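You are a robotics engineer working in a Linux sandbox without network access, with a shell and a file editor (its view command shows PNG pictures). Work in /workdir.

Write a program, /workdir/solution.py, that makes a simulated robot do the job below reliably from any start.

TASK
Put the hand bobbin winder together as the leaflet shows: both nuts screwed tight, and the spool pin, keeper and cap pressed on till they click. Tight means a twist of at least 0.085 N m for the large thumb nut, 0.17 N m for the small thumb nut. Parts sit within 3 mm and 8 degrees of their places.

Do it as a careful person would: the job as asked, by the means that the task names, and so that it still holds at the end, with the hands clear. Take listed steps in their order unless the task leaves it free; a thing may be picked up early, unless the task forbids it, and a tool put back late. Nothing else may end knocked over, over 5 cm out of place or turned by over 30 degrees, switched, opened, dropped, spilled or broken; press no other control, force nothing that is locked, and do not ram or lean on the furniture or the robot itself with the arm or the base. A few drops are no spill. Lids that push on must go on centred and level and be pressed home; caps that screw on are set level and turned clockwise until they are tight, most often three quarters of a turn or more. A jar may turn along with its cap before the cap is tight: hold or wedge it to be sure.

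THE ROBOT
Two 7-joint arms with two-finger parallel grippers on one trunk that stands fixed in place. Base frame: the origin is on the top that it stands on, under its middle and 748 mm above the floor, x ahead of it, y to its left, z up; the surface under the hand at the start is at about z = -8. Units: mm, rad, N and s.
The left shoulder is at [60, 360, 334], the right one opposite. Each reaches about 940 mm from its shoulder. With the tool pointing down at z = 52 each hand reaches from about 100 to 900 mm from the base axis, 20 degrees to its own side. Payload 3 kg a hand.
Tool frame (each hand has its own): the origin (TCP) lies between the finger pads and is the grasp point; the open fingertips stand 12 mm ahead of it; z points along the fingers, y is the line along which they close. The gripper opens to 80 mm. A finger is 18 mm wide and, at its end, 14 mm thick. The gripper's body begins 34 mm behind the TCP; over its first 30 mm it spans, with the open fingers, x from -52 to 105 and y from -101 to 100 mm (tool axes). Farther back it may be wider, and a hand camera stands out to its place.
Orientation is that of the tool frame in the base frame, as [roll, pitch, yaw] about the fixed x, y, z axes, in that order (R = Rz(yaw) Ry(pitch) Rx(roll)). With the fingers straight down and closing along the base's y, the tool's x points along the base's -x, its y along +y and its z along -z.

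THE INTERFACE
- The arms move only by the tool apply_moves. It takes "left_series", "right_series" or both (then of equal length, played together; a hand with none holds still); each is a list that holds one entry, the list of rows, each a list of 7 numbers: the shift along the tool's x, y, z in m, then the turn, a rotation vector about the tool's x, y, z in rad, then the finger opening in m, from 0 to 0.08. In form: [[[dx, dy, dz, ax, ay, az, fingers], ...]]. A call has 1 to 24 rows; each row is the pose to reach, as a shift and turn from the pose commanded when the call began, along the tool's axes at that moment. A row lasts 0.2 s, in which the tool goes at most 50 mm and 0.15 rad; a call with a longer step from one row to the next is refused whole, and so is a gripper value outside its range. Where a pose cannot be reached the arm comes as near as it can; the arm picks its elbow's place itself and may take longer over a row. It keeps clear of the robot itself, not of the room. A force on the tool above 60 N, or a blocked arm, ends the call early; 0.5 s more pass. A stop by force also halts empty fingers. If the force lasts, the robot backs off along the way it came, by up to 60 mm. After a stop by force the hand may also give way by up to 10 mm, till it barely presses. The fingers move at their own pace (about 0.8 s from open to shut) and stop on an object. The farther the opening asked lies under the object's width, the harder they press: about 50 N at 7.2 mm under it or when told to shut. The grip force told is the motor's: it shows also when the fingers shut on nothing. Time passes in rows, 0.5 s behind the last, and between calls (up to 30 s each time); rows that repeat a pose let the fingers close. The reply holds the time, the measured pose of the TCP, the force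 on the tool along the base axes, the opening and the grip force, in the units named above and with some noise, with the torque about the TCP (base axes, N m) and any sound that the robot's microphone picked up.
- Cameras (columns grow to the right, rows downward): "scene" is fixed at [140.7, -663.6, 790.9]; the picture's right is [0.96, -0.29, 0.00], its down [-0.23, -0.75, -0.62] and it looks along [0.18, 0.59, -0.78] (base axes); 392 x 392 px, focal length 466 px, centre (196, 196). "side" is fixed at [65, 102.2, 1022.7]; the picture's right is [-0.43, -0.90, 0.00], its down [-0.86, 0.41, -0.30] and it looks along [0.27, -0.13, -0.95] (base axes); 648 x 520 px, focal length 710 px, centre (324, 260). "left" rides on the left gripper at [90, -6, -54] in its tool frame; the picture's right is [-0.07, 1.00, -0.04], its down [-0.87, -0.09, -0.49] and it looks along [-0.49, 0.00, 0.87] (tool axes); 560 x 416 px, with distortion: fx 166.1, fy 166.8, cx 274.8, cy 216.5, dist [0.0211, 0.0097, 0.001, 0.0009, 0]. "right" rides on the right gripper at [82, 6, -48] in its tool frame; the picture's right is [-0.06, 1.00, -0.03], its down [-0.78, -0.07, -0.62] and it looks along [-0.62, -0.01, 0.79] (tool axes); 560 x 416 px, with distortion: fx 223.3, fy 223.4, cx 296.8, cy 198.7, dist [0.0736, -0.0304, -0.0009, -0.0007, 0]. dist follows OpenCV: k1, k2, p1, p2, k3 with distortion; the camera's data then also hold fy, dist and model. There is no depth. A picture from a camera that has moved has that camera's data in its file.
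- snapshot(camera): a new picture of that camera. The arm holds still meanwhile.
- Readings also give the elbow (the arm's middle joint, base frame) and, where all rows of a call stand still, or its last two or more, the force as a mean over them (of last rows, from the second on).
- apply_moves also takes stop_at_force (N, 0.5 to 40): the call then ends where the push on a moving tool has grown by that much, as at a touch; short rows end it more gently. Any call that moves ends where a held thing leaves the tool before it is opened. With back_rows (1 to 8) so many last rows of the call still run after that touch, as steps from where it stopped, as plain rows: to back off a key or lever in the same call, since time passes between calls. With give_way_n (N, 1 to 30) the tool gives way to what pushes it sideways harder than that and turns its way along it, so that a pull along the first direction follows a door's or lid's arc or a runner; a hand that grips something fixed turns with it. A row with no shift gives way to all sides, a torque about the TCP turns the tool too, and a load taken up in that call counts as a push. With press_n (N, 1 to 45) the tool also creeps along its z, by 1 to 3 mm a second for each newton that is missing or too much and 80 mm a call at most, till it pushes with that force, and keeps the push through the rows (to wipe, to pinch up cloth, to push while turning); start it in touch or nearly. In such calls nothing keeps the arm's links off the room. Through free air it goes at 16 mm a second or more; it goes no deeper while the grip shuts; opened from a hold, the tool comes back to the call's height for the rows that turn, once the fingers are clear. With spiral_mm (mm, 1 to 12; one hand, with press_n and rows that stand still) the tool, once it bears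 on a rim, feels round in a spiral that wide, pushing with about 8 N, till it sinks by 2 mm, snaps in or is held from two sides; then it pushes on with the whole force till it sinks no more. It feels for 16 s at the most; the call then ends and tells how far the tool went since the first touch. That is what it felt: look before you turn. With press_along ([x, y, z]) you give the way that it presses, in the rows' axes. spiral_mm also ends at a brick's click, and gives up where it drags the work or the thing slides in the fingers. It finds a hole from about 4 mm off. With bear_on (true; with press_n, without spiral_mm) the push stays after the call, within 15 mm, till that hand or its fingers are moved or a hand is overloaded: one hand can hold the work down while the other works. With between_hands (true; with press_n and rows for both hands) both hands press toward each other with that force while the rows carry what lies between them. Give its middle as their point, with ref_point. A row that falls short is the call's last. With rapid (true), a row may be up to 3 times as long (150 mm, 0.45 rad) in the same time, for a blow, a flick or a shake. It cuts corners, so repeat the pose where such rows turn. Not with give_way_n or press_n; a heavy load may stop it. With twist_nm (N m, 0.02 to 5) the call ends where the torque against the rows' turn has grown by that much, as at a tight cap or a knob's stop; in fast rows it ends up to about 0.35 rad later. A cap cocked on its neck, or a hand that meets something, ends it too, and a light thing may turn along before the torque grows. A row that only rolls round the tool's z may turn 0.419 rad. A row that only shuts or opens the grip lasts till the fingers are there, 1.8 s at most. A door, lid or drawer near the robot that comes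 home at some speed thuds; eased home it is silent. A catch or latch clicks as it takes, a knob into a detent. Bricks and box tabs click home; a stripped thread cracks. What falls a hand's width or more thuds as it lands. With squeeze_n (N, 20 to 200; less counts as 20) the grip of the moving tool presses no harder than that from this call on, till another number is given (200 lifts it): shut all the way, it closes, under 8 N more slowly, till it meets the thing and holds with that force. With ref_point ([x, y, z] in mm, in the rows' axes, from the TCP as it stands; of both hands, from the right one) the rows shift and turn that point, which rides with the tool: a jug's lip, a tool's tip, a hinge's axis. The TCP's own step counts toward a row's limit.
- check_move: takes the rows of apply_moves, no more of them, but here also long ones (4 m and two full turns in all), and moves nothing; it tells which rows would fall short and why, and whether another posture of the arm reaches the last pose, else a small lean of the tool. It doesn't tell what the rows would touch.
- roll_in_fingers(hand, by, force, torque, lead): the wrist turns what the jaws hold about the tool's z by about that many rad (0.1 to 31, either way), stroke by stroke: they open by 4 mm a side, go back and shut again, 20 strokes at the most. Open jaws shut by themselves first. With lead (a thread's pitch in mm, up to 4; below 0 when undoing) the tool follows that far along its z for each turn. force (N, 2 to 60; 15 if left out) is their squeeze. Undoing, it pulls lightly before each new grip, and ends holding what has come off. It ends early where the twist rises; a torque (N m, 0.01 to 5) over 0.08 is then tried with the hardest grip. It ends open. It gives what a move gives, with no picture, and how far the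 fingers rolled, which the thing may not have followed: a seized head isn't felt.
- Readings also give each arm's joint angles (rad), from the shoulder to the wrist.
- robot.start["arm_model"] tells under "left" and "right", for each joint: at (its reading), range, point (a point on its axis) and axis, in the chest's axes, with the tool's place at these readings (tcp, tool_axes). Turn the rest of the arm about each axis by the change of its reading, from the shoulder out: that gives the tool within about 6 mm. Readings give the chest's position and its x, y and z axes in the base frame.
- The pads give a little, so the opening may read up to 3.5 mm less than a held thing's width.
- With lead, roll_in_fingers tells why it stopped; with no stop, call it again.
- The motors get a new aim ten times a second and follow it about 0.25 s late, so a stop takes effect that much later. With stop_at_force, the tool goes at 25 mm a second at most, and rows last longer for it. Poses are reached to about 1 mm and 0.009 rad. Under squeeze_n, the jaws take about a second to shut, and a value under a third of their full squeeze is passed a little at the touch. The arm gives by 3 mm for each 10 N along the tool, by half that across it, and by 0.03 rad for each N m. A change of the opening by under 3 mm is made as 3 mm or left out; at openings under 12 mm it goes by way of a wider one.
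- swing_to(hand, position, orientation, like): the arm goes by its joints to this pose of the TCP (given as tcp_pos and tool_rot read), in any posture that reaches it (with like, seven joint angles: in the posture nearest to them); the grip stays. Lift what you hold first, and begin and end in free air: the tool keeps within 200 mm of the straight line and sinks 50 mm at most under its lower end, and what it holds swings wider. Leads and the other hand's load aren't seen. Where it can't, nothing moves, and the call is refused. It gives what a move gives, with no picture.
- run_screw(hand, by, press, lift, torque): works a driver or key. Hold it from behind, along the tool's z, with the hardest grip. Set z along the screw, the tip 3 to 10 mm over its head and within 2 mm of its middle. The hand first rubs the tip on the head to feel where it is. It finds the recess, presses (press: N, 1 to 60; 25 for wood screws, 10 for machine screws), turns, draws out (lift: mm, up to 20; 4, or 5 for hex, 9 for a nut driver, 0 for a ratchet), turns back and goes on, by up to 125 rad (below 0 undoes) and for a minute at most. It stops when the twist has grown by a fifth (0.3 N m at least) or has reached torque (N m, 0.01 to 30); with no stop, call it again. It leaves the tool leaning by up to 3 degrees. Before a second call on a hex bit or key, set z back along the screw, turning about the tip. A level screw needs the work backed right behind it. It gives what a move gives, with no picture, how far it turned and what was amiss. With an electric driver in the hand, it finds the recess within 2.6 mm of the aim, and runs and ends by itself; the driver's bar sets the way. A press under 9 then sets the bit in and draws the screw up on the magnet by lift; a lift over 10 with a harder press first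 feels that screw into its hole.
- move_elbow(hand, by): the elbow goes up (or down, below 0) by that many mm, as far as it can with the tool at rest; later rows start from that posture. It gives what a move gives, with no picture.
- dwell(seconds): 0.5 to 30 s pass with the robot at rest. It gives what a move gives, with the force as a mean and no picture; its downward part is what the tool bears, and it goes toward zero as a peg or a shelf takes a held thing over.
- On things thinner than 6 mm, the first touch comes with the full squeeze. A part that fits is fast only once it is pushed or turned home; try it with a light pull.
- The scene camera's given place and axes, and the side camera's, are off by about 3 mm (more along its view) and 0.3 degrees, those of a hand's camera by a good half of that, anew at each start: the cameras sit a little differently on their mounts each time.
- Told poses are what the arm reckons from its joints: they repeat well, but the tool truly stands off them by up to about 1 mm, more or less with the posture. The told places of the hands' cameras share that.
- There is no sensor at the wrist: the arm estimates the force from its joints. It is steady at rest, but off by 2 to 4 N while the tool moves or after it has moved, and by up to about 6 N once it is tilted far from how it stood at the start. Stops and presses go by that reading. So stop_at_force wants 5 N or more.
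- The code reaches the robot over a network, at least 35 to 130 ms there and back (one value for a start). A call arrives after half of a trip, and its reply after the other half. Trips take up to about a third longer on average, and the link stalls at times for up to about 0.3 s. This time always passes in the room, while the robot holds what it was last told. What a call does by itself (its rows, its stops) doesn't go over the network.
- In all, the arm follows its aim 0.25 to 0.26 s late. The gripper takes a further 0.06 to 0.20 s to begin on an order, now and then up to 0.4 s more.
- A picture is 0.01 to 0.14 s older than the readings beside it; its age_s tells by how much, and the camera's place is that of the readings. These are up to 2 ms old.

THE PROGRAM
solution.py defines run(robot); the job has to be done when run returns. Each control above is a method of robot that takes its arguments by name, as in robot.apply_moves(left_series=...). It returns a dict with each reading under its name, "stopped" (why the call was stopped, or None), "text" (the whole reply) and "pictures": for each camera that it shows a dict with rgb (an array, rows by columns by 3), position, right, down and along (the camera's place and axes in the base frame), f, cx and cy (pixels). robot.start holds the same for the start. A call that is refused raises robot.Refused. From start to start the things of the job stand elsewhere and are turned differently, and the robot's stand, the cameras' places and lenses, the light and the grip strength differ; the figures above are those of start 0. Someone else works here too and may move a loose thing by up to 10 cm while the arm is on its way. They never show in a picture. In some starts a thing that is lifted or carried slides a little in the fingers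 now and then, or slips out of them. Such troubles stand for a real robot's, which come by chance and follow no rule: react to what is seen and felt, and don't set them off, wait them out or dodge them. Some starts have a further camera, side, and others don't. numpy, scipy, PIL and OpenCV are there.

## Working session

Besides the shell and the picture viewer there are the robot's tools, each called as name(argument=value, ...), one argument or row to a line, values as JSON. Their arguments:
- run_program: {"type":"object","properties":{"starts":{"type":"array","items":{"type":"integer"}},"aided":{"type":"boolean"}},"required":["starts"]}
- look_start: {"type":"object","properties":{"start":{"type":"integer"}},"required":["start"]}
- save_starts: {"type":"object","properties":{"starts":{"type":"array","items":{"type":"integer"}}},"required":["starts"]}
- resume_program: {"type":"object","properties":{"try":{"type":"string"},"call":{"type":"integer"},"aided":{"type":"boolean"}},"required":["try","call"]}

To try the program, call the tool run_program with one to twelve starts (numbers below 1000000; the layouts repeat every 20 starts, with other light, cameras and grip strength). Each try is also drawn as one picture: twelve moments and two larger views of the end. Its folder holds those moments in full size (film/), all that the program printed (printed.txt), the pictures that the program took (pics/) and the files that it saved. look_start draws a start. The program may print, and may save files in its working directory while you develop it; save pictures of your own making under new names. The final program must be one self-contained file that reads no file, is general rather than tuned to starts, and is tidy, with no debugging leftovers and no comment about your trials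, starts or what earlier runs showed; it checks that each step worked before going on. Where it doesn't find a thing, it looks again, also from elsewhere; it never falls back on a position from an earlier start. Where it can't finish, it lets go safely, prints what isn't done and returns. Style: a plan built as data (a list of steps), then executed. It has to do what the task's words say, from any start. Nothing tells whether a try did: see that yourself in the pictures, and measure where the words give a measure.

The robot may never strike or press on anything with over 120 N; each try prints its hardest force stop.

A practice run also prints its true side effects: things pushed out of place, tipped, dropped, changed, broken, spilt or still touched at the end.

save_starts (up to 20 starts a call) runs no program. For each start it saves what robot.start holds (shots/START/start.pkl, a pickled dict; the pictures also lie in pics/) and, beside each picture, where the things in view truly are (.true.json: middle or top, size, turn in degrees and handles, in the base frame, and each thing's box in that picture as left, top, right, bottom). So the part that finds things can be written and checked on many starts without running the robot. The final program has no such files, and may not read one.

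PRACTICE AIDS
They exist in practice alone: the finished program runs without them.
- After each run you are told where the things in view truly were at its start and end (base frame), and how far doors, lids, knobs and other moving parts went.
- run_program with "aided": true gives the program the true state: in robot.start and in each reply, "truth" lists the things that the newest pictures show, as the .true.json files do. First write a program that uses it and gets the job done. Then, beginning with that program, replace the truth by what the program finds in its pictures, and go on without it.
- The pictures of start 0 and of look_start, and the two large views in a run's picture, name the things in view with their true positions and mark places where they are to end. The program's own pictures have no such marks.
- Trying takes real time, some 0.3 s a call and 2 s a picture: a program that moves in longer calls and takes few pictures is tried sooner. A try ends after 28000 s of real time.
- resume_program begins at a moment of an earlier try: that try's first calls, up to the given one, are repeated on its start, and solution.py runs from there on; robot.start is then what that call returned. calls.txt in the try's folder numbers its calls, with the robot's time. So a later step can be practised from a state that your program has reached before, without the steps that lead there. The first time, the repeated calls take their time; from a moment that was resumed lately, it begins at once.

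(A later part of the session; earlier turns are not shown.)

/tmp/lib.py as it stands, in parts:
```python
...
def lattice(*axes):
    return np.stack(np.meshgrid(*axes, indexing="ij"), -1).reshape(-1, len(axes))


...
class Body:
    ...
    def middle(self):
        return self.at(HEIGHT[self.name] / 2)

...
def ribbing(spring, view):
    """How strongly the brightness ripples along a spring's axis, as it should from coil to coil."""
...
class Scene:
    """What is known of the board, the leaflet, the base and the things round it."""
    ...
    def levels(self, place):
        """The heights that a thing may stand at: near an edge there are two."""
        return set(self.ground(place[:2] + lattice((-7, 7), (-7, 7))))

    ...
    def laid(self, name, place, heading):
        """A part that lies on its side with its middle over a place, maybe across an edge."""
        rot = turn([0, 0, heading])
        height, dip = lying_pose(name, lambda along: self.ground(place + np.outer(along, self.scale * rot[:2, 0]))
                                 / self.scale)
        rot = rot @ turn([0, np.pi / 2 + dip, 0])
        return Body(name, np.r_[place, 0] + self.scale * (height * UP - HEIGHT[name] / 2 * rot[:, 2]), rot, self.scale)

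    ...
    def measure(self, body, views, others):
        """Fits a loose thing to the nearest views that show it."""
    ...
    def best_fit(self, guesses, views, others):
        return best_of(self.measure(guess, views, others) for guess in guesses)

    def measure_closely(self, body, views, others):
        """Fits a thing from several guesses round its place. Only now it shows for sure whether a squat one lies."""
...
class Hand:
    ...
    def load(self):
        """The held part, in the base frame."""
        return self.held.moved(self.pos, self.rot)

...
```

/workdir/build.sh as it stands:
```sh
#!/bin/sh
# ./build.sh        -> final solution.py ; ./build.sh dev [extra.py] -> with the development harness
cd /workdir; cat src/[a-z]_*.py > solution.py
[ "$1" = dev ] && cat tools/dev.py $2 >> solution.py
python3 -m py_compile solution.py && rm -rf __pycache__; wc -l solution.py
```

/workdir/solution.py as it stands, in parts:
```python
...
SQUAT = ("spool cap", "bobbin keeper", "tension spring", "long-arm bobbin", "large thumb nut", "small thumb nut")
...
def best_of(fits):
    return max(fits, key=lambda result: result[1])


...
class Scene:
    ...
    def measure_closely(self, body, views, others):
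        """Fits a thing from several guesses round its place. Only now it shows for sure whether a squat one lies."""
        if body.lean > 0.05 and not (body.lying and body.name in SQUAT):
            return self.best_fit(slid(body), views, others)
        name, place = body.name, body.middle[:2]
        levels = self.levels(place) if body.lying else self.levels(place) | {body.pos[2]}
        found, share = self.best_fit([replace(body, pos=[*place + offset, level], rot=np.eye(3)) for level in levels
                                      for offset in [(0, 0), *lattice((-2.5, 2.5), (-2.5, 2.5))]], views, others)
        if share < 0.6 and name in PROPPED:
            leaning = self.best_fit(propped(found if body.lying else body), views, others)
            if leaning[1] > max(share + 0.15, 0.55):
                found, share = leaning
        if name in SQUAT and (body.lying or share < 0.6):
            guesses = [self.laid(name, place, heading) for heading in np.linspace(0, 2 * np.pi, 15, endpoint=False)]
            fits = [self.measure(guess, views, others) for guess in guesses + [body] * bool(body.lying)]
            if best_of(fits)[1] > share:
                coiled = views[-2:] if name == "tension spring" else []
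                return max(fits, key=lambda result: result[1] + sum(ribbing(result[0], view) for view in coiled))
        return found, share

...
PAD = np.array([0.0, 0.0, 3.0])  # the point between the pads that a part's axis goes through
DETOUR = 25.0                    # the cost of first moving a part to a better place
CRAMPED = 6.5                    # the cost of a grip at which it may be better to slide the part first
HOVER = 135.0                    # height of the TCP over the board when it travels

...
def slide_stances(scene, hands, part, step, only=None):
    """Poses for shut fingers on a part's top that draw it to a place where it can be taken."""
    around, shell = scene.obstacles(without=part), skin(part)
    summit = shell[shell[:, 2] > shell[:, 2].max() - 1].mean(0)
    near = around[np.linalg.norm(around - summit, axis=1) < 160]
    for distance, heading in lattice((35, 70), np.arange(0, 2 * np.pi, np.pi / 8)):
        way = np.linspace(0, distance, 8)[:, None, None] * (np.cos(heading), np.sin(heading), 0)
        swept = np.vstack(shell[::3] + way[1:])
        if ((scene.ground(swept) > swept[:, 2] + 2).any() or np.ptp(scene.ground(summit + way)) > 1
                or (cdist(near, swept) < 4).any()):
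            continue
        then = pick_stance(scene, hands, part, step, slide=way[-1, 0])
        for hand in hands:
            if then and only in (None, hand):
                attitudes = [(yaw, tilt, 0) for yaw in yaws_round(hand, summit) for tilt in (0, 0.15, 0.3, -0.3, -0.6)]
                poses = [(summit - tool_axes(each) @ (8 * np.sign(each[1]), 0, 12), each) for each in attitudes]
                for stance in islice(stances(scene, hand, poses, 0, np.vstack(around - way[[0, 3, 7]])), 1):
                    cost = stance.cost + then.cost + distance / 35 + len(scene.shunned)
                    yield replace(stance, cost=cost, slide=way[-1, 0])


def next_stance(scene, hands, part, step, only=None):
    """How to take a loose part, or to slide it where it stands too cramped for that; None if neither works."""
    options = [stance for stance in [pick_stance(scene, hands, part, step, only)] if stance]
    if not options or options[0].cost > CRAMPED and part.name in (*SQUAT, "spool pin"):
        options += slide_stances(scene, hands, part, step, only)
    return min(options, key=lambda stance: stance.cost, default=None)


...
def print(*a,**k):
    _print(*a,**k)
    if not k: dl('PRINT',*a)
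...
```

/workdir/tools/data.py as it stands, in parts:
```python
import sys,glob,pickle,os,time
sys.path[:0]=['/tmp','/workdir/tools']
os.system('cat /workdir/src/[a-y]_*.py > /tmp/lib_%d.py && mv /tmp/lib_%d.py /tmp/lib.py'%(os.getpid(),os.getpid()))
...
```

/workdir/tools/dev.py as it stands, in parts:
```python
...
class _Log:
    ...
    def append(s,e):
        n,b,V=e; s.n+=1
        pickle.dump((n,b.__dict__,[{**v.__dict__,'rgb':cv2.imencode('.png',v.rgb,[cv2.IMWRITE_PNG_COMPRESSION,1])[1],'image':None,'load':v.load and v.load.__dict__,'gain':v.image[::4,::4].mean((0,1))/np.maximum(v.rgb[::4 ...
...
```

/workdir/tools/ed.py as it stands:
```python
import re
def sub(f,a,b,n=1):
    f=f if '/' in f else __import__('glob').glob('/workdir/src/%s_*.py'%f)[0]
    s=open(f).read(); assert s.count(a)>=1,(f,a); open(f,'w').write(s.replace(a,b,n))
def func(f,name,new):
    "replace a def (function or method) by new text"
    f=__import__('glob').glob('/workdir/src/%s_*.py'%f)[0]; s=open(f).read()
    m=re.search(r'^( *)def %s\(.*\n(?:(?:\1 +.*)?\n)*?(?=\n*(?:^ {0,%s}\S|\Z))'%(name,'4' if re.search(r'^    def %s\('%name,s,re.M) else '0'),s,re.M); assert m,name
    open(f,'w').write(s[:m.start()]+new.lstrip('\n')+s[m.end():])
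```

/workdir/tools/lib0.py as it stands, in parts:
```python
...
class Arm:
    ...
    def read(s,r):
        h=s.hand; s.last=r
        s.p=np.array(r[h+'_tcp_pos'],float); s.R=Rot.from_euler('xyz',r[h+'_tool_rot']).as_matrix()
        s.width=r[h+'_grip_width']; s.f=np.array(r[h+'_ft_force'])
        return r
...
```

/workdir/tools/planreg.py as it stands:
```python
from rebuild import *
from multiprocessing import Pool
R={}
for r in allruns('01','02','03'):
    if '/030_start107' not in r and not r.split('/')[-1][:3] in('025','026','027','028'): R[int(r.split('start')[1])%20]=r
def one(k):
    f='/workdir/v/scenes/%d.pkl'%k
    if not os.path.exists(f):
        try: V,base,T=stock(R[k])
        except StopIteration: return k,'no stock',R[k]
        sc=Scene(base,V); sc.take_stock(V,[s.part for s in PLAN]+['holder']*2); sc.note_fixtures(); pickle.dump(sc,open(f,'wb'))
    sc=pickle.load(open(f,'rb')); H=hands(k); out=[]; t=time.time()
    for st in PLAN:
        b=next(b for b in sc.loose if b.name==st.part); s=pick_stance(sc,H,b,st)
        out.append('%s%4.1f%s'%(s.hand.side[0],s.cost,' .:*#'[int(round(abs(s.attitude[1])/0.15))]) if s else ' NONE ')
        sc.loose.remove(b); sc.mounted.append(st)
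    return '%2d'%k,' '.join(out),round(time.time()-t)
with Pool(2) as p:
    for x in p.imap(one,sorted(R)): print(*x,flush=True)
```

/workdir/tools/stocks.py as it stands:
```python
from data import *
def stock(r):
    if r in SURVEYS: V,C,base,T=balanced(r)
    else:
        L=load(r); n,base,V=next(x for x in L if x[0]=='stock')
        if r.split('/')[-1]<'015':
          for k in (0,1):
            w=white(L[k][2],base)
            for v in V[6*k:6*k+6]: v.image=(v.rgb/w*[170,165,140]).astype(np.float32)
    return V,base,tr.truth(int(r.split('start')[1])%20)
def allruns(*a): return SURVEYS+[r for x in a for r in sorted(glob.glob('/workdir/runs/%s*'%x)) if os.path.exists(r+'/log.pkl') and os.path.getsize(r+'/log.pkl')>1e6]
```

```bash
cd /workdir && ls runs 2>/dev/null | tail -30; ls; cat dv; cat tools/rebuild.py; cat tools/dev.py
```

```text
052_start183
053_start175
054_start175
055_start181
056_start175
056_start181
056_start183
056_start195
057_start223
057_start228
057_start232
057_start235
057_start236
057_start238
057_start255
057_start275
058_start240
058_start241
058_start242
058_start244
058_start245
058_start246
058_start247
058_start249
059_start245
059_start250
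059_start251
059_start253
059_start254
059_start257
build.sh
dv
old
pics
py
runs
shots
solution.py
src
start0
tools
v
#!/bin/sh
# dv RUN [from-pattern]: compact dev log
sed -n "/${2:-STEP}/,\$p" /workdir/runs/$1/dev.txt | grep -v "^    \|^  File" | sed 's/apply_moves //; s/  */ /g; s/\[ /[/g; s/, /,/g; s/; the commanded pose is now the measured one//' | cut -c1-${W:-210}
from stocks import *
def rebuild(r,nsteps,last=-1):
    """scene as at the first stock, then with nsteps mounted and the stock views number `last`"""
    L=load(r); S=[i for i,e in enumerate(L.E) if e[0]=='stock']
    n,base,V=L[S[0]]; sc=Scene(base,V); sc.take_stock(V,[s.part for s in PLAN]+['holder']*2); sc.note_fixtures()
    sc.mounted=PLAN[:nsteps]
    n,sc.base,V=L[S[last]]; sc.take_stock(V,[s.part for s in PLAN[nsteps:]])
    return sc,V,L
class FakeRobot:
    def __init__(s,k): s.start=tr.start(k%20)
def hands(k): R=FakeRobot(k); return [Hand(R,'left'),Hand(R,'right')]


# ======================= development harness =======================
import pickle, time as _t, traceback
np.set_printoptions(precision=2, suppress=True, linewidth=200)
class _Log:
    def __init__(s): s.n=0; s.f=open('log.pkl','wb')
    def __len__(s): return s.n
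    def append(s,e):
        n,b,V=e; s.n+=1
        pickle.dump((n,b.__dict__,[{**v.__dict__,'rgb':cv2.imencode('.png',v.rgb,[cv2.IMWRITE_PNG_COMPRESSION,1])[1],'image':None,'load':v.load and v.load.__dict__,'gain':v.image[::4,::4].mean((0,1))/np.maximum(v.rgb[::4,::4].mean((0,1)),1e-6)} for v in V]),s.f); s.f.flush()
LOG=_Log(); _F=open('dev.txt','w'); _S=dict(t=0,n=0,truth=[])
def dl(*a):
    print('%4.0f #%d'%(_S['t'],_S['n']),*a,file=_F,flush=True)
def _extra(r):
    return ' | '.join(re.sub(r' in row.*force on the tool changed.*',' by force',l)[:230] for l in r['text'].split('\n') if not re.match(r'(left_|right_|chest|time|stops so far|head pan|left joints|right joints)',l))
class Spy:
    def __init__(s,robot): s._r=robot; s.start=robot.start; s.Refused=robot.Refused
    def __getattr__(s,name):
        f=getattr(s._r,name)
        def g(**k):
            r=f(**k); _S['n']+=1; _S['t']=r.get('time',_S['t'])
            if r.get('truth'): _S['truth']=r['truth']
            if name!='snapshot':
                side=k.get('hand') or ('left' if 'left_series' in k else 'right'); e=_extra(r)
                o={a:b for a,b in k.items() if a in('press_n','spiral_mm','squeeze_n','twist_nm') and b!=45 or a=='press_n'}
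                if e or o or name!='apply_moves': dl('   ',name,side,o or '',r[side+'_tcp_pos'],'F',r[side+'_ft_force'],'M',r[side+'_moment'][2],'w',r[side+'_grip_width'],e)
            return r
        return g
def wrapm(cls,name,after=None,before=None):
    f=getattr(cls,name)
    def g(*a,**k):
        if before: before(*a,**k)
        r=f(*a,**k)
        if after: after(r,*a,**k)
        return r
    setattr(cls,name,g)
def _tr(name,p):
    T=[t for t in _S['truth'] if t['name']==name]
    if not T: return ''
    t=min(T,key=lambda t:np.linalg.norm(t['centre']-p)); return 'TRUE-est %s tilt %s'%((t['centre']-p).round(1),t['tilt'])
_fit=fit
def fit(body,views,*a,**k):
    import sys
    r=_fit(body,views,*a,**k); who=sys._getframe(1).f_code.co_name
    if who not in('measure','<listcomp>','find_base','sight_load'):
        LOG.append((who+' '+body.name,r[0],views))
        d=r[0].pos-body.pos; w=Rotation.from_matrix(r[0].rot@body.rot.T).as_rotvec()*100
        if body.name!='base': d=r[0].middle-body.middle
        if who=='sight_load': d=d@views[0].tool; w=w@views[0].tool
        dl('  fit',len(LOG)-1,who,body.name,'d',d,'w',w,'q %.2f'%r[1],'s %.4f'%r[0].scale if body.name=='base' else _tr(body.name,r[0].middle))
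    return r
def _follow(r,sc,body,views,*a,**k):
    LOG.append(('follow '+body.name,r or body,views)); dl('  follow',len(LOG)-1,body.name,body.middle,'GONE' if r is None else '%s ax %s q %.2f %s'%(r.middle-body.middle,r.axis,sc.measure(r,views,[])[1],_tr(body.name,r.middle)))
wrapm(Scene,'follow',_follow)
wrapm(Scene,'take_stock',lambda r,sc,views,names:(LOG.append(('stock',sc.base,views)),dl('stock',len(LOG)-1,len(sc.loose),'of',len(names),[(b.name[-8:],*b.middle.round().astype(int).tolist(),*'L'*bool(b.lying)) for b in sc.loose])))
wrapm(Job,'carry_out',before=lambda j,st:dl('STEP',st.part))
wrapm(Job,'approach',lambda r,*a:dl('  stance',r[1].hand.side,r[1].pos,r[1].attitude,'cost %.1f'%r[1].cost))
wrapm(Job,'close_on',lambda r,j,h,*a:dl('  held',h.held.pos,'tilt %.3f'%upright_tilt(h.held)))
wrapm(Job,'lower',lambda r,j,h,st:dl('  lowered',j.scene.base.local(h.load.pos),'rest',st.rest,h.attitude))
wrapm(Job,'press_home',lambda r,j,h,st,*a:h.held and dl('  pressed',j.scene.base.local(h.load.pos),'seat',st.seat))
def _inhand(r,h):
    T=[t for t in _S['truth'] if h.held is not None and t['name']==h.held.name]
    if T:
        t=min(T,key=lambda t:np.linalg.norm(t['centre']-h.load.middle)); d=(t['centre']-h.load.middle-3.7*UP*(t['name']=='crank wheel'))@h.rot
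        if np.linalg.norm(d)>1.8 or abs(t['tilt']-np.degrees(np.arccos(h.load.axis[2])))>2.5: dl('  INHAND true-kin (tool)',d.round(1),'tilt',t['tilt'],'kin %.0f'%np.degrees(np.arccos(h.load.axis[2])))
wrapm(Hand,'look',_inhand)
def _sl(j,h,v): _S['hp']=h.held.pos.copy(); LOG.append(('load '+h.held.name,h.load,[v]))
wrapm(Job,'sight_load',lambda r,j,h,v:dl('  sight_load',len(LOG)-1,h.held.pos-_S['hp']),_sl)
_print=print
def print(*a,**k):
    _print(*a,**k)
    if not k: dl('PRINT',*a)
wrapm(Hand,'play',lambda r,h,*a,**k: np.linalg.norm(h.aim-h.pos)>5 and dl('    off aim',h.side,h.pos-h.aim,h.pos,h.attitude,h.joints))
wrapm(Job,'carry_out',lambda r,j,st:_S.setdefault('ok',[]).append(st.part))
_run=run
def run(robot):
    t0=_t.time()
    try: _run(Spy(robot))
    except Exception as e:
        dl(traceback.format_exc()); print('EXC',repr(e)[:200])
    finally:
        print('confirmed',len(_S.get('ok',[])),'real %.0f cpu %.0f mem %d'%(_t.time()-t0,_t.process_time(),__import__('resource').getrusage(0).ru_maxrss/1024))
def _tw(r,h,*a):
    T={t['name']:t['yaw'] for t in _S['truth']}; n='small thumb nut' if a[0]>0.07 else 'large thumb nut'
    dl('  TWIST %.2f'%r,a[1],((T[n]-T['winder base'])%360,T['winder base']) if n in T and 'winder base' in T else '')
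wrapm(Hand,'twist',_tw)
wrapm(Job,'tighten',lambda r,*a:dl('  TIGHT',r))
```

```bash
cd /workdir && grep -l "slid out" runs/*/dev.txt | tr '\n' ' '; echo; for r in 057_start235 057_start255 057_start275; do echo $r; ./dv $r "STEP small thumb nut" | grep -m3 "stance\|PRINT\|STEP spool"; done; grep -h "stance" runs/05[78]*/dev.txt runs/04[79]*/dev.txt runs/050*/dev.txt | sed 's/.*cost //' | sort -n | tail -12 | tr '\n' ' '
```

```text
runs/052_start175/dev.txt runs/052_start181/dev.txt runs/052_start183/dev.txt runs/057_start235/dev.txt runs/059_start251/dev.txt runs/059_start253/dev.txt runs/059_start254/dev.txt 
057_start235
 857 #457 stance left [528.3 173.51 18.36] [-1.16 0.3 0. ] cost 5.4
 885 #464 PRINT small thumb nut: it stood too cramped and has been slid out first
 908 #477 stance left [539.83 209.99 8.19] [-1.89 0.15 0. ] cost 3.1
057_start255
 871 #462 stance left [525.98 177.62 9.09] [-0.76 0.15 0. ] cost 4.6
1107 #550 STEP spool pin
1114 #557 stance left [432.42 242.43 16.69] [0.65 0. 0. ] cost 1.2
057_start275
 854 #442 stance left [526.1 177.78 8.3 ] [-0.76 0.15 0. ] cost 4.6
1113 #550 STEP spool pin
1120 #557 stance left [432.51 242.99 16.67] [0.64 0. 0. ] cost 1.2
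4.6 4.7 4.8 4.8 4.8 4.8 4.9 4.9 5.4 6.5 7.8 9.4 
```

```bash
cd /workdir && python3 - <<'E'
import sys; sys.path.insert(0,'/workdir/tools')
from ed import *
def s2(f,a,b):
    try: sub(f,a,b)
    except AssertionError as e: print('skip',str(e)[:80])
s2('d','if name in SQUAT and (body.lying or share < 0.6):','if name in SQUAT and (body.lying or share < 0.8):')
s2('d','if best_of(fits)[1] > share:\n','if best_of(fits)[1] > share + 0.1 * (share > 0.6):\n')
s2('f','DETOUR = 25.0                    #','DETOUR = 7.0                     #')
s2('f','CRAMPED = 6.5                    # the cost of a grip at which it may be better to slide the part first\n','')
s2('f','cost = stance.cost + then.cost + distance / 35 + len(scene.shunned)','cost = DETOUR + stance.cost + then.cost + distance / 35')
s2('f','''    if not options or options[0].cost > CRAMPED and part.name in (*SQUAT, "spool pin"):
''','''    steady = part.name == "spool pin" or part.name in SQUAT and not part.lying
    if not options or steady and options[0].cost > DETOUR + 3:
''')
for f in ('a_kit','b_vision','c_search','d_scene','e_hand','f_plan','g_job'):
    p='/workdir/src/%s.py'%f; s=open(p).read().rstrip('\n')+'\n\n\n'; open(p,'w').write(s)
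E
./build.sh; python3 -m pycodestyle --max-line-length=120 solution.py 2>&1 | head; python3 -m pyflakes solution.py 2>&1 | head; grep -n "DETOUR" solution.py; sed -n 155,168p solution.py
```

```text
1777 solution.py
python3.13: No module named pycodestyle
python3.13: No module named pyflakes
999:DETOUR = 7.0                     # the cost of first moving a part to a better place
1142:        return 0.0 if upright_tilt(held) * stance.attitude[1] < 0 else DETOUR
1143:    return then.cost if then else DETOUR
1185:                    cost = DETOUR + stance.cost + then.cost + distance / 35
1193:    if not options or steady and options[0].cost > DETOUR + 3:
        return replace(self, pos=pos + rot @ self.pos, rot=rot @ self.rot)

    def seen_from(self, pos, rot):
        return self.moved(-pos @ rot, rot.T)


# --------------------------------------------------------------------------- pictures

def hand_boxes(opening):
    """Boxes (low corner, high corner) round the palm and the fingers, in the tool frame."""
    boxes = [([-33, -102, -110], [33, 102, -34])]
    for half, inner, outer, back, front in ((9, 0, 15, -6, 12), (10.5, 3, 22, -20, -6), (11.5, 8, 29, -34, -20)):
        for side in (1, -1):
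            low, high = sorted((side * (opening / 2 + inner), side * (opening / 2 + outer)))
```

```bash
cd /workdir && time ./py < tools/planreg.py; cat tools/data.py | head -30
```

```text
 0 r 1.3  l 3.9. l 1.8  r 2.2  l 1.3  l 3.1  l 2.8  r 2.9. l 1.7  l 3.7  l 1.4  r 1.3  6
 1 r 1.3  l 1.3  r 1.8  l 2.2  r 1.4  r 4.5. r 4.7: r 4.2. l 3.0. l 2.4  l 1.4  l 2.2  6
 2 r 1.3  l 2.3  r 1.8  l 1.4  l 1.9  l 3.3. l 3.2. r 3.0. r 1.3  r 1.7  l 1.3  r 1.5  4
 3 r 1.3  r 4.9: r 1.6  r 2.4  r 1.5  r 4.1. r 4.3  r 3.2. l 2.0  l 1.1  r 1.4  l 2.4  4
 4 r 1.4  l 1.4  l 1.6  l 1.9  l 1.3  l 3.1. l 1.9  r 3.1. l 1.4  r 1.6  l 1.4  r 1.5  3
 5 r 1.3  r 3.2. l 1.8  l 1.4  r 1.3  l 3.0. l 2.3  l 3.3. r 1.3  l 0.7  r 1.3  r 1.3  4
 6 r 1.4  r 1.3  l 1.8  r 1.4  r 2.0  l 3.8. l 2.7  r 2.9. l 1.4  l 0.8  l 1.4  l 2.3  3
 7 r 1.3  l 3.1  l 1.6  r 1.3  l 3.9. l 3.0. l 1.9  r 2.8  l 1.3  r 1.5  r 1.5  r 3.3. 5
 8 r 1.3  l 3.7  l 2.4  r 1.4  l 2.4  r 4.4. r 4.1. r 4.2. r 1.8  l 1.7. l 1.3  r 2.6  4
 9 r 1.3  r 2.9. r 1.6  r 1.4  l 1.4  l 3.2. r 4.1: r 3.0. r 1.7  r 2.0  l 1.4  r 1.3  5
10 r 1.3  r 1.3  l 1.8  r 1.9  l 2.0  l 3.1. l 3.2. l 2.0  r 1.3  l 0.7  l 1.3  r 1.3  3
11 r 1.3  r 1.3  l 1.7  l 1.5  r 1.3  l 3.4. l 2.5  l 2.6  l 3.2  l 0.7  l 1.4  l 2.3  4
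12 r 1.3  l 2.1  r 1.7  l 4.2* r 1.3  r 4.4. r 4.7. r 3.2. r 1.3  l 4.3  l 1.4  l 1.4  4
13 r 1.4  l 2.1  l 1.9  l 1.5  r 1.3  l 3.7. l 2.7  l 2.1  r 1.4  l 0.7  l 1.3  r 1.6  3
14 r 1.3  l 2.0  r 1.7  r 1.6  r 1.3  l 3.1. l 3.6. r 3.3. r 1.9  l 1.3  l 1.4  r 3.5: 3
15 r 1.3  l 2.5  r 2.2  l 2.1  r 2.2  l 3.1. l 3.2. l 3.9. l 4.5. l 1.2  l 1.4  r 1.3  3
16 r 1.3  l 1.6  r 1.7  r 2.0  l 1.3  l 4.6* l 3.9. r 3.0. l 2.2  l 0.9  l 1.4  r 1.3  4
17 r 1.3  r 1.3  l 1.8  l 1.4  l 1.7  l 4.4: l 3.0  l 2.1  l 2.2  l 2.1  l 1.3  l 1.6  3
18 r 1.3  r 3.7. l 1.8  l 1.4  r 3.5. l 3.0  l 2.0  l 1.7  r 1.3  l 1.2  l 1.3  l 2.0  3
19 r 1.4  r 1.3  r 2.0  r 2.0  l 1.4  l 3.1. l 2.8  r 2.7  l 2.0  l 1.6  l 1.4  r 3.6: 5
import sys,glob,pickle,os,time
sys.path[:0]=['/tmp','/workdir/tools']
os.system('cat /workdir/src/[a-y]_*.py > /tmp/lib_%d.py && mv /tmp/lib_%d.py /tmp/lib.py'%(os.getpid(),os.getpid()))
sys.dont_write_bytecode=True
from lib import *
import lib,tr
np.set_printoptions(precision=2,suppress=True,linewidth=170)
def mkview(d):
    if d['rgb'].ndim<3: d['rgb']=cv2.imdecode(d['rgb'],1)
    pic=dict(rgb=d['rgb'],f=d['focal'][0],fy=d['focal'][1],cx=d['centre'][0],cy=d['centre'][1],dist=d['dist'],position=d['told'][0],right=d['told'][1][:,0],down=d['told'][1][:,1],along=d['told'][1][:,2])
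    v=View(pic,d['tcp'],d['tool'],d['opening'],np.zeros(6),d.get('gain',1.0)); v.pos,v.axes=d['pos'],d['axes']; v.load=d.get('load') and mkbody(d['load']); return v
def mkbody(b): return Body(b['name'],b['pos'],b['rot'],b['scale'],b['rows'])
class load:
    def __init__(s,r):
        if '/' not in r: r='/workdir/runs/'+r
        f=open(r+'/log.pkl','rb'); s.E=[]
        while 1:
            try: e=pickle.load(f)
            except Exception: break
            s.E+=e if isinstance(e,list) else [e]
    def __len__(s): return len(s.E)
    def __getitem__(s,i):
        n,b,V=s.E[i]; return n,mkbody(b),[mkview(dict(v)) for v in V]
SURVEYS=sorted(glob.glob('/workdir/runs/009_*')+glob.glob('/workdir/runs/010_*'))
def survey(r):
    L=load(r); return L[0][2]+L[2][2],L[1][2]+L[3][2],L[1][1],pickle.load(open(r+'/truth.pkl','rb'))
def sheet(ims,n,f='/workdir/v/a.png'):
    ims=list(ims)
    while len(ims)%n: ims.append(ims[0]*0)
    cv2.imwrite(f,np.vstack([np.hstack(ims[i:i+n]) for i in range(0,len(ims),n)])[:,:,::-1])
real	0m41.081s
user	1m16.862s
sys	0m0.859s
```

```bash
cd /workdir && cat > tools/squatreg.py <<'E'
from rebuild import *
from multiprocessing import Pool
def one(r):
    out=[]
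    try: L=load(r)
    except Exception: return out
    S=[i for i,e in enumerate(L.E) if e[0]=='stock']
    if not S: return out
    n,base,V=L[S[0]]; sc=Scene(base,V)
    for i,e in enumerate(L.E):
        if e[0].startswith('follow') and e[1]['name'] in SQUAT:
            n,b,V=L[i]; t=time.process_time(); f,q=sc.measure_closely(b,V,[])
            out.append((r[-12:],i,b.name,bool(b.lying),bool(f.lying),round(q,2),round(time.process_time()-t,1)))
    return out
R=sorted(sum([glob.glob('/workdir/runs/%s_*'%a) for a in sys.argv[1:]],[]))
with Pool(2) as p: A=sum(p.map(one,R),[])
print(len(A))
for a in A:
    if a[3] or a[4] or a[5]<0.6: print(*a)
for n in SQUAT:
    q=[a[5] for a in A if a[2]==n and not a[4]]; print(n,len(q),np.percentile(q,[0,10,50]),max(a[6] for a in A if a[2]==n))
E
time ./py 047 049 050 057 058 059 < tools/squatreg.py
```

```text
394
047_start162 57 small thumb nut False False 0.24 2.9
047_start164 8 large thumb nut False False 0.59 1.5
047_start164 45 tension spring False True 0.35 2.1
049_start160 8 large thumb nut False False 0.25 3.9
049_start171 50 small thumb nut False False 0.27 3.6
050_start176 10 large thumb nut False False 0.56 4.3
057_start236 8 large thumb nut False False 0.26 2.2
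058_start241 35 long-arm bobbin False False 0.23 3.5
058_start242 29 long-arm bobbin False False 0.56 3.2
058_start245 65 tension spring False True 0.5 2.6
058_start245 66 tension spring True True 0.46 2.2
058_start245 67 tension spring True True 0.69 2.2
058_start245 69 tension spring True False 0.66 2.0
058_start247 8 large thumb nut False False 0.5 3.1
058_start249 8 large thumb nut False False 0.46 3.6
059_start245 12 long-arm bobbin False False 0.52 4.1
059_start245 17 bobbin keeper False True 0.9 1.7
059_start245 19 bobbin keeper False True 0.95 1.9
059_start251 15 tension spring True True 0.67 1.9
059_start251 16 tension spring True True 0.61 1.7
059_start251 17 tension spring True True 0.55 1.4
059_start251 18 tension spring True True 0.59 1.9
059_start251 19 tension spring True True 0.65 1.8
059_start251 20 tension spring True True 0.61 1.5
059_start251 21 tension spring True True 0.55 1.6
059_start251 22 tension spring True True 0.44 1.8
059_start251 23 tension spring True True 0.74 1.8
059_start251 24 tension spring False True 0.32 1.5
059_start251 25 tension spring False True 0.38 1.4
059_start251 34 small thumb nut True True 0.53 3.3
059_start253 10 large thumb nut False False 0.48 3.8
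059_start254 10 bobbin keeper True True 0.9 2.2
059_start254 12 bobbin keeper True True 0.88 2.3
059_start254 19 large thumb nut False False 0.52 2.8
059_start254 23 large thumb nut False False 0.57 2.7
059_start254 24 small thumb nut False False 0.19 3.2
059_start254 25 small thumb nut False True 0.01 1.2
059_start254 43 tension spring True True 0.49 1.6
059_start254 44 tension spring True True 0.5 1.4
spool cap 54 [0.82 0.86 0.92] 0.9
bobbin keeper 57 [0.91 0.93 0.97] 2.3
tension spring 62 [0.66 0.68 0.82] 3.0
long-arm bobbin 65 [0.23 0.71 0.81] 4.1
large thumb nut 67 [0.25 0.57 0.73] 4.3
small thumb nut 66 [0.19 0.77 0.85] 3.6
real	4m54.331s
user	9m6.526s
sys	0m4.177s
```

```bash
cd /workdir && grep -h "follow 45 " runs/047_start164/dev.txt; grep -h "follow 6[5-9] \|PRINT\|stock" runs/058_start245/dev.txt | cut -c1-200; grep -h "follow 8 " runs/049_start160/dev.txt runs/057_start236/dev.txt runs/058_start249/dev.txt; grep -h "follow 1[79] " runs/059_start245/dev.txt; cat src/b_vision.py
```

```text
 704 #378   follow 45 tension spring [ 526.39 -299.11   17.31] GONE
  96 #64 stock 2 14 of 14 [('nk wheel', 514, -247, 19), ('m bobbin', 451, 322, 11), ('pool cap', 447, -428, 13), ('n keeper', 549, -409, 12), ('humb nut', 384, -269, 12), ('ge spool', 529, -131, 36), 
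 815 #425 PRINT tension spring: it slipped out of the fingers
 874 #465 stock 64 5 of 5 [('pool cap', 447, -428, 13), ('humb nut', 384, -269, 12), ('ge spool', 529, -131, 36), ('pool pin', 514, 231, 19, 'L'), ('n spring', 304, 125, 12)]
 892 #475   follow 65 tension spring [303.86 125.3   12.39] GONE
 901 #481   follow 66 tension spring [303.86 125.3   12.39] [-0.76 -2.08 -2.97] ax [0.65 0.76 0.02] q 0.53 
 936 #495   follow 67 tension spring [303.1  123.22   9.42] [-0.96  1.31  3.25] ax [0.69 0.72 0.07] q 0.74 
 953 #502 PRINT tension spring: it lay on its side and has to be stood up first
1023 #550 stock 68 5 of 5 [('pool cap', 447, -428, 13), ('humb nut', 384, -269, 12), ('ge spool', 529, -131, 36), ('pool pin', 514, 231, 19, 'L'), ('n spring', 300, 118, 17, 'L')]
1038 #559   follow 69 tension spring [300.46 118.13  16.71] [-3.56  3.23 -9.1 ] ax [0.67 0.74 0.03] q 0.73 
1104 #600 stock 70 4 of 5 [('pool cap', 447, -428, 13), ('humb nut', 384, -269, 12), ('ge spool', 529, -131, 36), ('pool pin', 514, 231, 19, 'L')]
1161 #640 stock 71 4 of 5 [('pool cap', 447, -428, 13), ('humb nut', 384, -269, 12), ('ge spool', 529, -131, 36), ('pool pin', 514, 231, 19, 'L')]
1220 #680 stock 72 4 of 5 [('pool cap', 447, -428, 13), ('humb nut', 384, -269, 12), ('ge spool', 529, -131, 36), ('pool pin', 514, 231, 19, 'L')]
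1220 #680 PRINT tension spring: it was not found
1274 #710 PRINT tension spring: it was not found
1339 #748 PRINT tension spring: it was not found
1401 #781 PRINT tension spring: it was not found
1460 #814 PRINT tension spring: it was not found
1473 #820 PRINT Stopped: the tension spring could not be put on. Not done: tension spring, small thumb nut, spool pin, large spool, spool cap
1474 #822 PRINT confirmed 7 real 1496 cpu 83 mem 269
 194 #108   follow 8 large thumb nut [ 295.68 -401.9     7.53] GONE
 198 #113   follow 8 large thumb nut [ 308.73 -209.36    7.8 ] GONE
 200 #111   follow 8 large thumb nut [ 372.57 -416.57    9.4 ] GONE
 723 #447   follow 17 bobbin keeper [ 531.98 -379.82   11.8 ] [ 0.26 -1.07  0.12] ax [0. 0. 1.] q 0.66 TRUE-est [-0.2 -0.1  1.1] tilt 90
 811 #508   follow 19 bobbin keeper [ 518.88 -377.99   11.79] [ 0.49 -1.27  0.11] ax [0. 0. 1.] q 0.69 TRUE-est [-0.4 -0.7  1.1] tilt 90
# --------------------------------------------------------------------------- pictures

def hand_boxes(opening):
    """Boxes (low corner, high corner) round the palm and the fingers, in the tool frame."""
    boxes = [([-33, -102, -110], [33, 102, -34])]
    for half, inner, outer, back, front in ((9, 0, 15, -6, 12), (10.5, 3, 22, -20, -6), (11.5, 8, 29, -34, -20)):
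        for side in (1, -1):
            low, high = sorted((side * (opening / 2 + inner), side * (opening / 2 + outer)))
            boxes.append(([-half, low, back], [half, high, front]))
    return np.array(boxes, float)


class View:
    """A hand camera's picture, with the camera's and the hand's pose."""

    def __init__(self, picture, tcp, tool, opening, mount_error, gain=1.0, load=None):
        self.rgb = picture["rgb"]
        self.image = (self.rgb * gain).astype(np.float32)
        self.focal = np.array([picture["f"], picture.get("fy", picture["f"])])
        self.centre = np.array([picture["cx"], picture["cy"]])
        self.dist = np.array(picture.get("dist", np.zeros(5)), float)
        self.tcp, self.tool, self.opening, self.load = tcp, tool, opening, load
        u, _, vt = np.linalg.svd(np.array([picture[k] for k in ("right", "down", "along")]).T)
        self.told = np.array(picture["position"], float), u @ vt
        self.correct(mount_error)

    def correct(self, mount_error):
        """The error is a shift in the tool frame and a turn in hundredths of a radian."""
        self.pos = self.told[0] + self.tool @ mount_error[:3]
        self.axes = self.told[1] @ turn(mount_error[3:] / 100)

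    def project(self, points):
        d = (points - self.pos) @ self.axes
        depth = np.maximum(d[..., 2], 1e-3)
        x, y = d[..., 0] / depth, d[..., 1] / depth
        k1, k2, p1, p2, k3 = self.dist
        r2 = np.minimum(x * x + y * y, 3.5)
        k = 1 + r2 * (k1 + r2 * (k2 + r2 * k3))
        bent = [x * k + 2 * p1 * x * y + p2 * (r2 + 2 * x * x),
                y * k + 2 * p2 * x * y + p1 * (r2 + 2 * y * y)]
        return np.clip(np.stack(bent, -1) * self.focal + self.centre, -1e4, 1e4)

    def sample(self, pixels, how=cv2.INTER_LINEAR):
        pixels = pixels.astype(np.float32)
        return cv2.remap(self.image, pixels[..., 0], pixels[..., 1], how, borderMode=cv2.BORDER_REPLICATE)

    def sees(self, points):
        """Which points lie in the picture and are not hidden by the hand."""
        pixels = self.project(points)
        size = np.array(self.rgb.shape[1::-1])
        seen = ((pixels > 3) & (pixels < size - 4)).all(-1)
        seen &= unit(points - self.pos) @ self.axes[:, 2] > 0.48
        eye = (self.pos - self.tcp) @ self.tool
        rays = (points - self.pos) @ self.tool + 1e-9
        for low, high in hand_boxes(self.opening):
            a, b = (low - 1.3 - eye) / rays, (high + 1.3 - eye) / rays
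            enter, leave = np.minimum(a, b).max(-1), np.maximum(a, b).min(-1)
            seen &= ~((enter < leave) & (enter < 1) & (leave > 0))
        return seen


def hidden(eye, points, rows):
    """Which points the cylinders hide from the eye; all in the cylinders' frame."""
    ray = eye - points + 1e-9
    covered = np.zeros(len(points), bool)
    a = (ray[:, :2] ** 2).sum(1)
    for x, y, r, low, high in rows[rows[:, 4] > rows[:, 3]]:
        off = points[:, :2] - (x, y)
        b = (off * ray[:, :2]).sum(1)
        root = np.sqrt(np.maximum(b * b - a * ((off ** 2).sum(1) - (r - 0.15) ** 2), 0))
        u, w = (low + 0.05 - points[:, 2]) / ray[:, 2], (high - 0.05 - points[:, 2]) / ray[:, 2]
        enter = np.maximum((-b - root) / a, np.minimum(u, w))
        leave = np.minimum((-b + root) / a, np.maximum(u, w))
        covered |= (enter < leave) & (leave > 0) & (enter < 1)
    return covered


def plate_rim(step=4.0):
    """Points and tangents round the top of the base plate."""
    half = np.array(PLATE_HALF)
    points, tangents = [], []
    for quarter in range(4):
        out = np.round([np.cos(quarter * np.pi / 2), np.sin(quarter * np.pi / 2)])
        along = np.array([-out[1], out[0]])
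        reach = abs(along @ half) - PLATE_CORNER
        for t in np.arange(-reach, reach, step):
            points.append([*(out * half + t * along), PLATE_TOP])
            tangents.append([*along, 0])
        for angle in (quarter + np.linspace(0.1, 0.9, 5)) * np.pi / 2:
            out = np.array([np.cos(angle), np.sin(angle)])
            points.append([*(np.sign(out) * (half - PLATE_CORNER) + PLATE_CORNER * out), PLATE_TOP])
            tangents.append([-out[1], out[0], 0])
    return np.array(points), np.array(tangents)


PLATE_RIM = plate_rim()


def outline(body, view, others=()):
    """Points and tangents, in the body's frame, of those of its edges that the view shows."""
    eye = body.local(view.pos)
    points, tangents = ([PLATE_RIM[0]], [PLATE_RIM[1]]) if body.name == "base" else ([], [])
    for x, y, r, low, high in body.rows:
        distance = np.linalg.norm(eye - (x, y, high))
        step = 2.5 * distance / view.focal[0]
        angle = np.linspace(0, 2 * np.pi, int(np.clip(2 * np.pi * r / step, 8, 90)), endpoint=False)
        for z in {low, high}:
            points.append(np.c_[x + r * np.cos(angle), y + r * np.sin(angle), np.full_like(angle, z)])
            tangents.append(np.c_[-np.sin(angle), np.cos(angle), np.zeros_like(angle)])
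        aside = np.hypot(eye[0] - x, eye[1] - y)
        count = int((high - low) / step * aside / distance)
        if aside > r and count:
            z = low + (np.arange(count) + 0.5) / count * (high - low)
            for side in (1, -1):
                a = np.arctan2(eye[1] - y, eye[0] - x) + side * np.arccos(r / aside)
                points.append(np.c_[np.tile([x + r * np.cos(a), y + r * np.sin(a)], (count, 1)), z])
                tangents.append(np.tile(UP, (count, 1)))
    points, tangents = np.vstack(points), np.vstack(tangents)
    placed = body.world(points)
    seen = view.sees(placed) & ~hidden(eye, points, body.rows)
    for other in [*others, view.load] if view.load and view.load.name != body.name else others:
        seen &= ~hidden(other.local(view.pos), other.local(placed), other.rows)
    return points[seen], tangents[seen]


def edge_normals(body, view, points, tangents):
    pixels = view.project(body.world(points))
    along = unit(view.project(body.world(points + 0.2 * tangents)) - pixels)
    return pixels, np.c_[-along[:, 1], along[:, 0]]


def find_edges(view, pixels, normals, reach):
    """For each pixel, how far along its normal the picture has an edge, and how clear it is."""
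    steps = np.arange(-reach - 1.5, reach + 1.51, 0.5)
    line = pixels[:, None] + steps[None, :, None] * normals[:, None]
    along = (normals[:, ::-1] * (1, -1))[:, None]
    colour = sum(view.sample(line + k * along, how=cv2.INTER_CUBIC) for k in (-1, 0, 1)) / 3
    slope = np.linalg.norm(colour[:, 2:] - colour[:, :-2], axis=-1)
    slope /= colour.mean((1, 2))[:, None] + 40
    before, here, after, steps = slope[:, :-2], slope[:, 1:-1], slope[:, 2:], steps[2:-2]
    merit = ((here >= before) & (here > after)) * np.sqrt(here) * np.exp(-0.72 * (steps / reach) ** 2)
    best = np.arange(len(pixels)), merit.argmax(1)
    bend = np.minimum(before[best] - 2 * here[best] + after[best], -1e-9)
    offset = steps[best[1]] + np.clip(0.25 * (before[best] - after[best]) / bend, -0.25, 0.25)
    return offset, np.clip((here[best] - 0.025) / 0.09, 0, 1) * (merit[best] > 0)


def shifted(body, change):
    """The body after a shift, a turn about its middle (rad / 100) and a growth (percent)."""
    middle = np.array([0, 0, (body.rows[:, 3].min() + body.rows[:, 4].max()) / 2])
    rot = turn(change[3:6] / 100) @ body.rot
    pos = body.world(middle) + change[:3] - body.scale * rot @ middle
    return replace(body, pos=pos, rot=rot, scale=body.scale * (1 + change[6] / 100))


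def fit(body, views, shift, lean=(0, 0, 0), growth=0, reaches=(4, 2.5, 1.5), others=(), mount=None):
    """Moves the body till its outline lies on the pictures' edges.

    shift (mm), lean (rad) and growth (percent) tell how far it may be off. A camera's mount
    error, if given, is refined in place. Returns the body and the share of its outline found.
    """
    spread = np.r_[shift, 100 * np.array(lean), growth, [3, 3, 3, 0.4, 0.4, 0.4]]
    spread[7:] *= mount is not None
    free = spread > 0
    change = np.r_[np.zeros(7), np.zeros(6) if mount is None else mount]

    def adopt(values):
        change[free] = values
        if mount is not None:
            mount[:] = change[7:]
            for view in views:
                view.correct(mount)
        return shifted(body, change)

    def misfit(values):
        moved = adopt(values)
        gaps = np.concatenate([((view.project(moved.world(points)) - found) * normals).sum(1) * clear
                               for view, points, found, normals, clear in matches])
        softened = np.sign(gaps) * softness * np.sqrt(np.log1p((gaps / softness) ** 2))
        return np.r_[softened, 0.7 * values / spread[free]]

    moved = adopt(change[free])
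    for reach in reaches:
        matches, softness = [], reach / 4
        for view in views:
            points, tangents = outline(moved, view, others)
            if len(points):
                pixels, normals = edge_normals(moved, view, points, tangents)
                offset, clear = find_edges(view, pixels, normals, reach)
                matches.append((view, points, pixels + offset[:, None] * normals, normals, clear))
        if not matches:
            return moved, 0.0
        moved = adopt(least_squares(misfit, change[free], method="lm", max_nfev=6 * (free.sum() + 1)).x)
    hits = [clear * (abs(((view.project(moved.world(points)) - found) * normals).sum(1)) < 0.8)
            for view, points, found, normals, clear in matches]
    return moved, float(np.concatenate(hits).mean())


def best_of(fits):
    return max(fits, key=lambda result: result[1])
```

```bash
cd /workdir && ./py 047 049 050 057 058 059 <<'E'
from rebuild import *
from multiprocessing import Pool
def one(r):
    out=[]
    try: L=load(r)
    except Exception: return out
    S=[i for i,e in enumerate(L.E) if e[0]=='stock']
    if not S: return out
    n,base,V=L[S[0]]; sc=Scene(base,V)
    for i,e in enumerate(L.E):
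        if e[0]=='follow tension spring':
            n,b,V=L[i]; place=b.middle[:2]
            f,q=sc.best_fit([replace(b,pos=[*place+o,l],rot=np.eye(3)) for l in sc.levels(place)|({b.pos[2]} if not b.lying else set()) for o in [(0,0),*lattice((-2.5,2.5),(-2.5,2.5))]],V,[])
            fits=[sc.measure(sc.laid(b.name,place,h),V,[]) for h in np.linspace(0,2*np.pi,15,endpoint=False)]
            g,p=max(fits,key=lambda r:r[1]+sum(ribbing(r[0],v) for v in V[-2:]))
            out.append((r[-12:],i,bool(b.lying),'up %.2f rib %.2f'%(q,sum(ribbing(f,v) for v in V[-2:])),'ly %.2f (%.2f) rib %.2f'%(p,best_of(fits)[1],sum(ribbing(g,v) for v in V[-2:]))))
    return out
R=sorted(sum([glob.glob('/workdir/runs/%s_*'%a) for a in sys.argv[1:]],[]))
with Pool(2) as p: A=sum(p.map(one,R),[])
for a in A: print(*a)
E
```

```text
047_start153 51 False up 0.85 rib 0.03 ly 0.55 (0.69) rib 0.38
047_start160 54 False up 0.86 rib 0.09 ly 0.66 (0.66) rib 0.55
047_start161 54 False up 0.88 rib 0.06 ly 0.62 (0.62) rib 0.42
047_start162 52 False up 0.67 rib 0.09 ly 0.53 (0.63) rib 0.53
047_start163 45 False up 0.89 rib 0.14 ly 0.72 (0.72) rib 0.42
047_start164 45 False up 0.31 rib 0.01 ly 0.35 (0.36) rib 0.04
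047_start164 46 False up 0.77 rib 0.08 ly 0.44 (0.53) rib 0.38
047_start164 47 False up 0.84 rib 0.04 ly 0.50 (0.62) rib 0.52
047_start165 49 False up 0.81 rib 0.42 ly 0.65 (0.65) rib 0.34
047_start166 53 False up 0.85 rib 0.11 ly 0.61 (0.61) rib 0.54
049_start160 52 False up 0.83 rib 0.08 ly 0.65 (0.65) rib 0.46
049_start167 55 False up 0.81 rib 0.28 ly 0.58 (0.64) rib 0.36
049_start168 51 False up 0.92 rib 0.25 ly 0.66 (0.66) rib 0.26
049_start169 52 False up 0.73 rib 0.14 ly 0.45 (0.57) rib 0.54
049_start170 48 False up 0.79 rib 0.43 ly 0.65 (0.77) rib 0.56
049_start171 45 False up 0.82 rib 0.11 ly 0.57 (0.67) rib 0.48
049_start172 50 False up 0.68 rib 0.06 ly 0.60 (0.64) rib 0.18
049_start174 51 False up 0.85 rib 0.06 ly 0.63 (0.63) rib 0.28
050_start173 62 False up 0.83 rib 0.14 ly 0.51 (0.63) rib 0.64
050_start175 60 False up 0.91 rib 0.22 ly 0.64 (0.70) rib 0.21
050_start176 67 False up 0.85 rib 0.23 ly 0.50 (0.64) rib 0.78
050_start177 63 False up 0.78 rib 0.14 ly 0.59 (0.68) rib 0.49
050_start178 53 False up 0.70 rib 0.16 ly 0.44 (0.53) rib 0.47
050_start179 60 False up 0.87 rib 0.07 ly 0.70 (0.70) rib 0.53
050_start180 48 False up 0.76 rib 0.20 ly 0.66 (0.66) rib 0.48
050_start187 66 False up 0.77 rib 0.09 ly 0.61 (0.65) rib 0.26
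057_start223 62 False up 0.92 rib 0.17 ly 0.65 (0.66) rib 0.41
057_start228 51 False up 0.87 rib 0.17 ly 0.64 (0.67) rib 0.30
057_start232 68 False up 0.66 rib 0.03 ly 0.67 (0.67) rib 0.33
057_start235 57 False up 0.85 rib 0.21 ly 0.67 (0.67) rib 0.17
057_start236 57 False up 0.67 rib 0.10 ly 0.49 (0.50) rib 0.42
057_start238 59 False up 0.68 rib 0.07 ly 0.37 (0.41) rib 0.40
057_start255 59 False up 0.92 rib 0.34 ly 0.63 (0.64) rib 0.36
057_start275 57 False up 0.84 rib 0.15 ly 0.55 (0.59) rib 0.19
058_start240 62 False up 0.81 rib 0.06 ly 0.66 (0.66) rib 0.45
058_start241 59 False up 0.87 rib 0.09 ly 0.59 (0.65) rib 0.46
058_start242 58 False up 0.72 rib 0.03 ly 0.54 (0.63) rib 0.48
058_start244 60 False up 0.83 rib 0.12 ly 0.56 (0.60) rib 0.43
058_start245 63 False up 0.74 rib 0.21 ly 0.47 (0.48) rib 0.25
058_start245 65 False up 0.38 rib 0.05 ly 0.50 (0.50) rib 1.36
058_start245 66 True up 0.36 rib 0.06 ly 0.46 (0.46) rib 1.63
058_start245 67 True up 0.59 rib 0.48 ly 0.69 (0.69) rib 0.85
058_start245 69 True up 0.66 rib 0.02 ly 0.67 (0.67) rib 0.69
058_start246 56 False up 0.75 rib 0.16 ly 0.42 (0.54) rib 0.62
058_start247 51 False up 0.67 rib 0.02 ly 0.48 (0.55) rib 0.48
058_start249 52 False up 0.70 rib 0.03 ly 0.47 (0.51) rib 0.59
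059_start245 30 False up 0.89 rib 0.16 ly 0.66 (0.67) rib 0.34
059_start245 32 False up 0.92 rib 0.20 ly 0.63 (0.75) rib 0.47
059_start245 34 False up 0.86 rib 0.17 ly 0.62 (0.63) rib 0.41
059_start250 3 False up 0.75 rib 0.32 ly 0.59 (0.63) rib 0.44
059_start250 5 False up 0.74 rib 0.27 ly 0.64 (0.68) rib 0.42
059_start250 7 False up 0.82 rib 0.63 ly 0.67 (0.68) rib 0.57
059_start251 13 False up 0.82 rib 0.10 ly 0.65 (0.65) rib 0.50
059_start251 15 True up 0.53 rib 0.07 ly 0.67 (0.75) rib 1.12
059_start251 16 True up 0.54 rib 0.28 ly 0.61 (0.61) rib 0.94
059_start251 17 True up 0.41 rib 0.26 ly 0.55 (0.57) rib 0.43
059_start251 18 True up 0.45 rib 0.29 ly 0.57 (0.57) rib 1.09
059_start251 19 True up 0.56 rib 0.01 ly 0.65 (0.65) rib 0.30
059_start251 20 True up 0.48 rib 0.24 ly 0.61 (0.61) rib 0.71
059_start251 21 True up 0.58 rib 0.01 ly 0.55 (0.65) rib 0.52
059_start251 22 True up 0.44 rib 0.02 ly 0.44 (0.48) rib 0.42
059_start251 23 True up 0.54 rib 0.05 ly 0.61 (0.73) rib 1.00
059_start251 24 False up 0.29 rib 0.14 ly 0.32 (0.38) rib 0.18
059_start251 25 False up 0.32 rib 0.19 ly 0.38 (0.38) rib 0.25
059_start251 26 False up 0.86 rib 0.24 ly 0.81 (0.81) rib 0.19
059_start251 27 False up 0.88 rib 0.13 ly 0.70 (0.70) rib 0.19
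059_start251 29 False up 0.70 rib 0.13 ly 0.56 (0.57) rib 0.37
059_start253 29 False up 0.85 rib 0.30 ly 0.58 (0.66) rib 0.43
059_start253 32 False up 0.80 rib 0.58 ly 0.57 (0.59) rib 0.52
059_start253 33 False up 0.75 rib 0.29 ly 0.66 (0.66) rib 0.57
059_start253 35 False up 0.82 rib 0.17 ly 0.55 (0.63) rib 0.47
059_start254 39 False up 0.85 rib 0.14 ly 0.53 (0.57) rib 0.26
059_start254 41 False up 0.89 rib 0.13 ly 0.64 (0.64) rib 0.25
059_start254 43 True up 0.39 rib 0.04 ly 0.49 (0.49) rib 0.38
059_start254 44 True up 0.43 rib 0.23 ly 0.50 (0.54) rib 0.50
059_start254 46 False up 0.66 rib 0.03 ly 0.44 (0.54) rib 0.37
059_start257 12 False up 0.83 rib 0.22 ly 0.56 (0.66) rib 0.58
059_start257 14 False up 0.78 rib 0.23 ly 0.56 (0.65) rib 0.51
059_start257 16 False up 0.76 rib 0.31 ly 0.65 (0.65) rib 0.46
```

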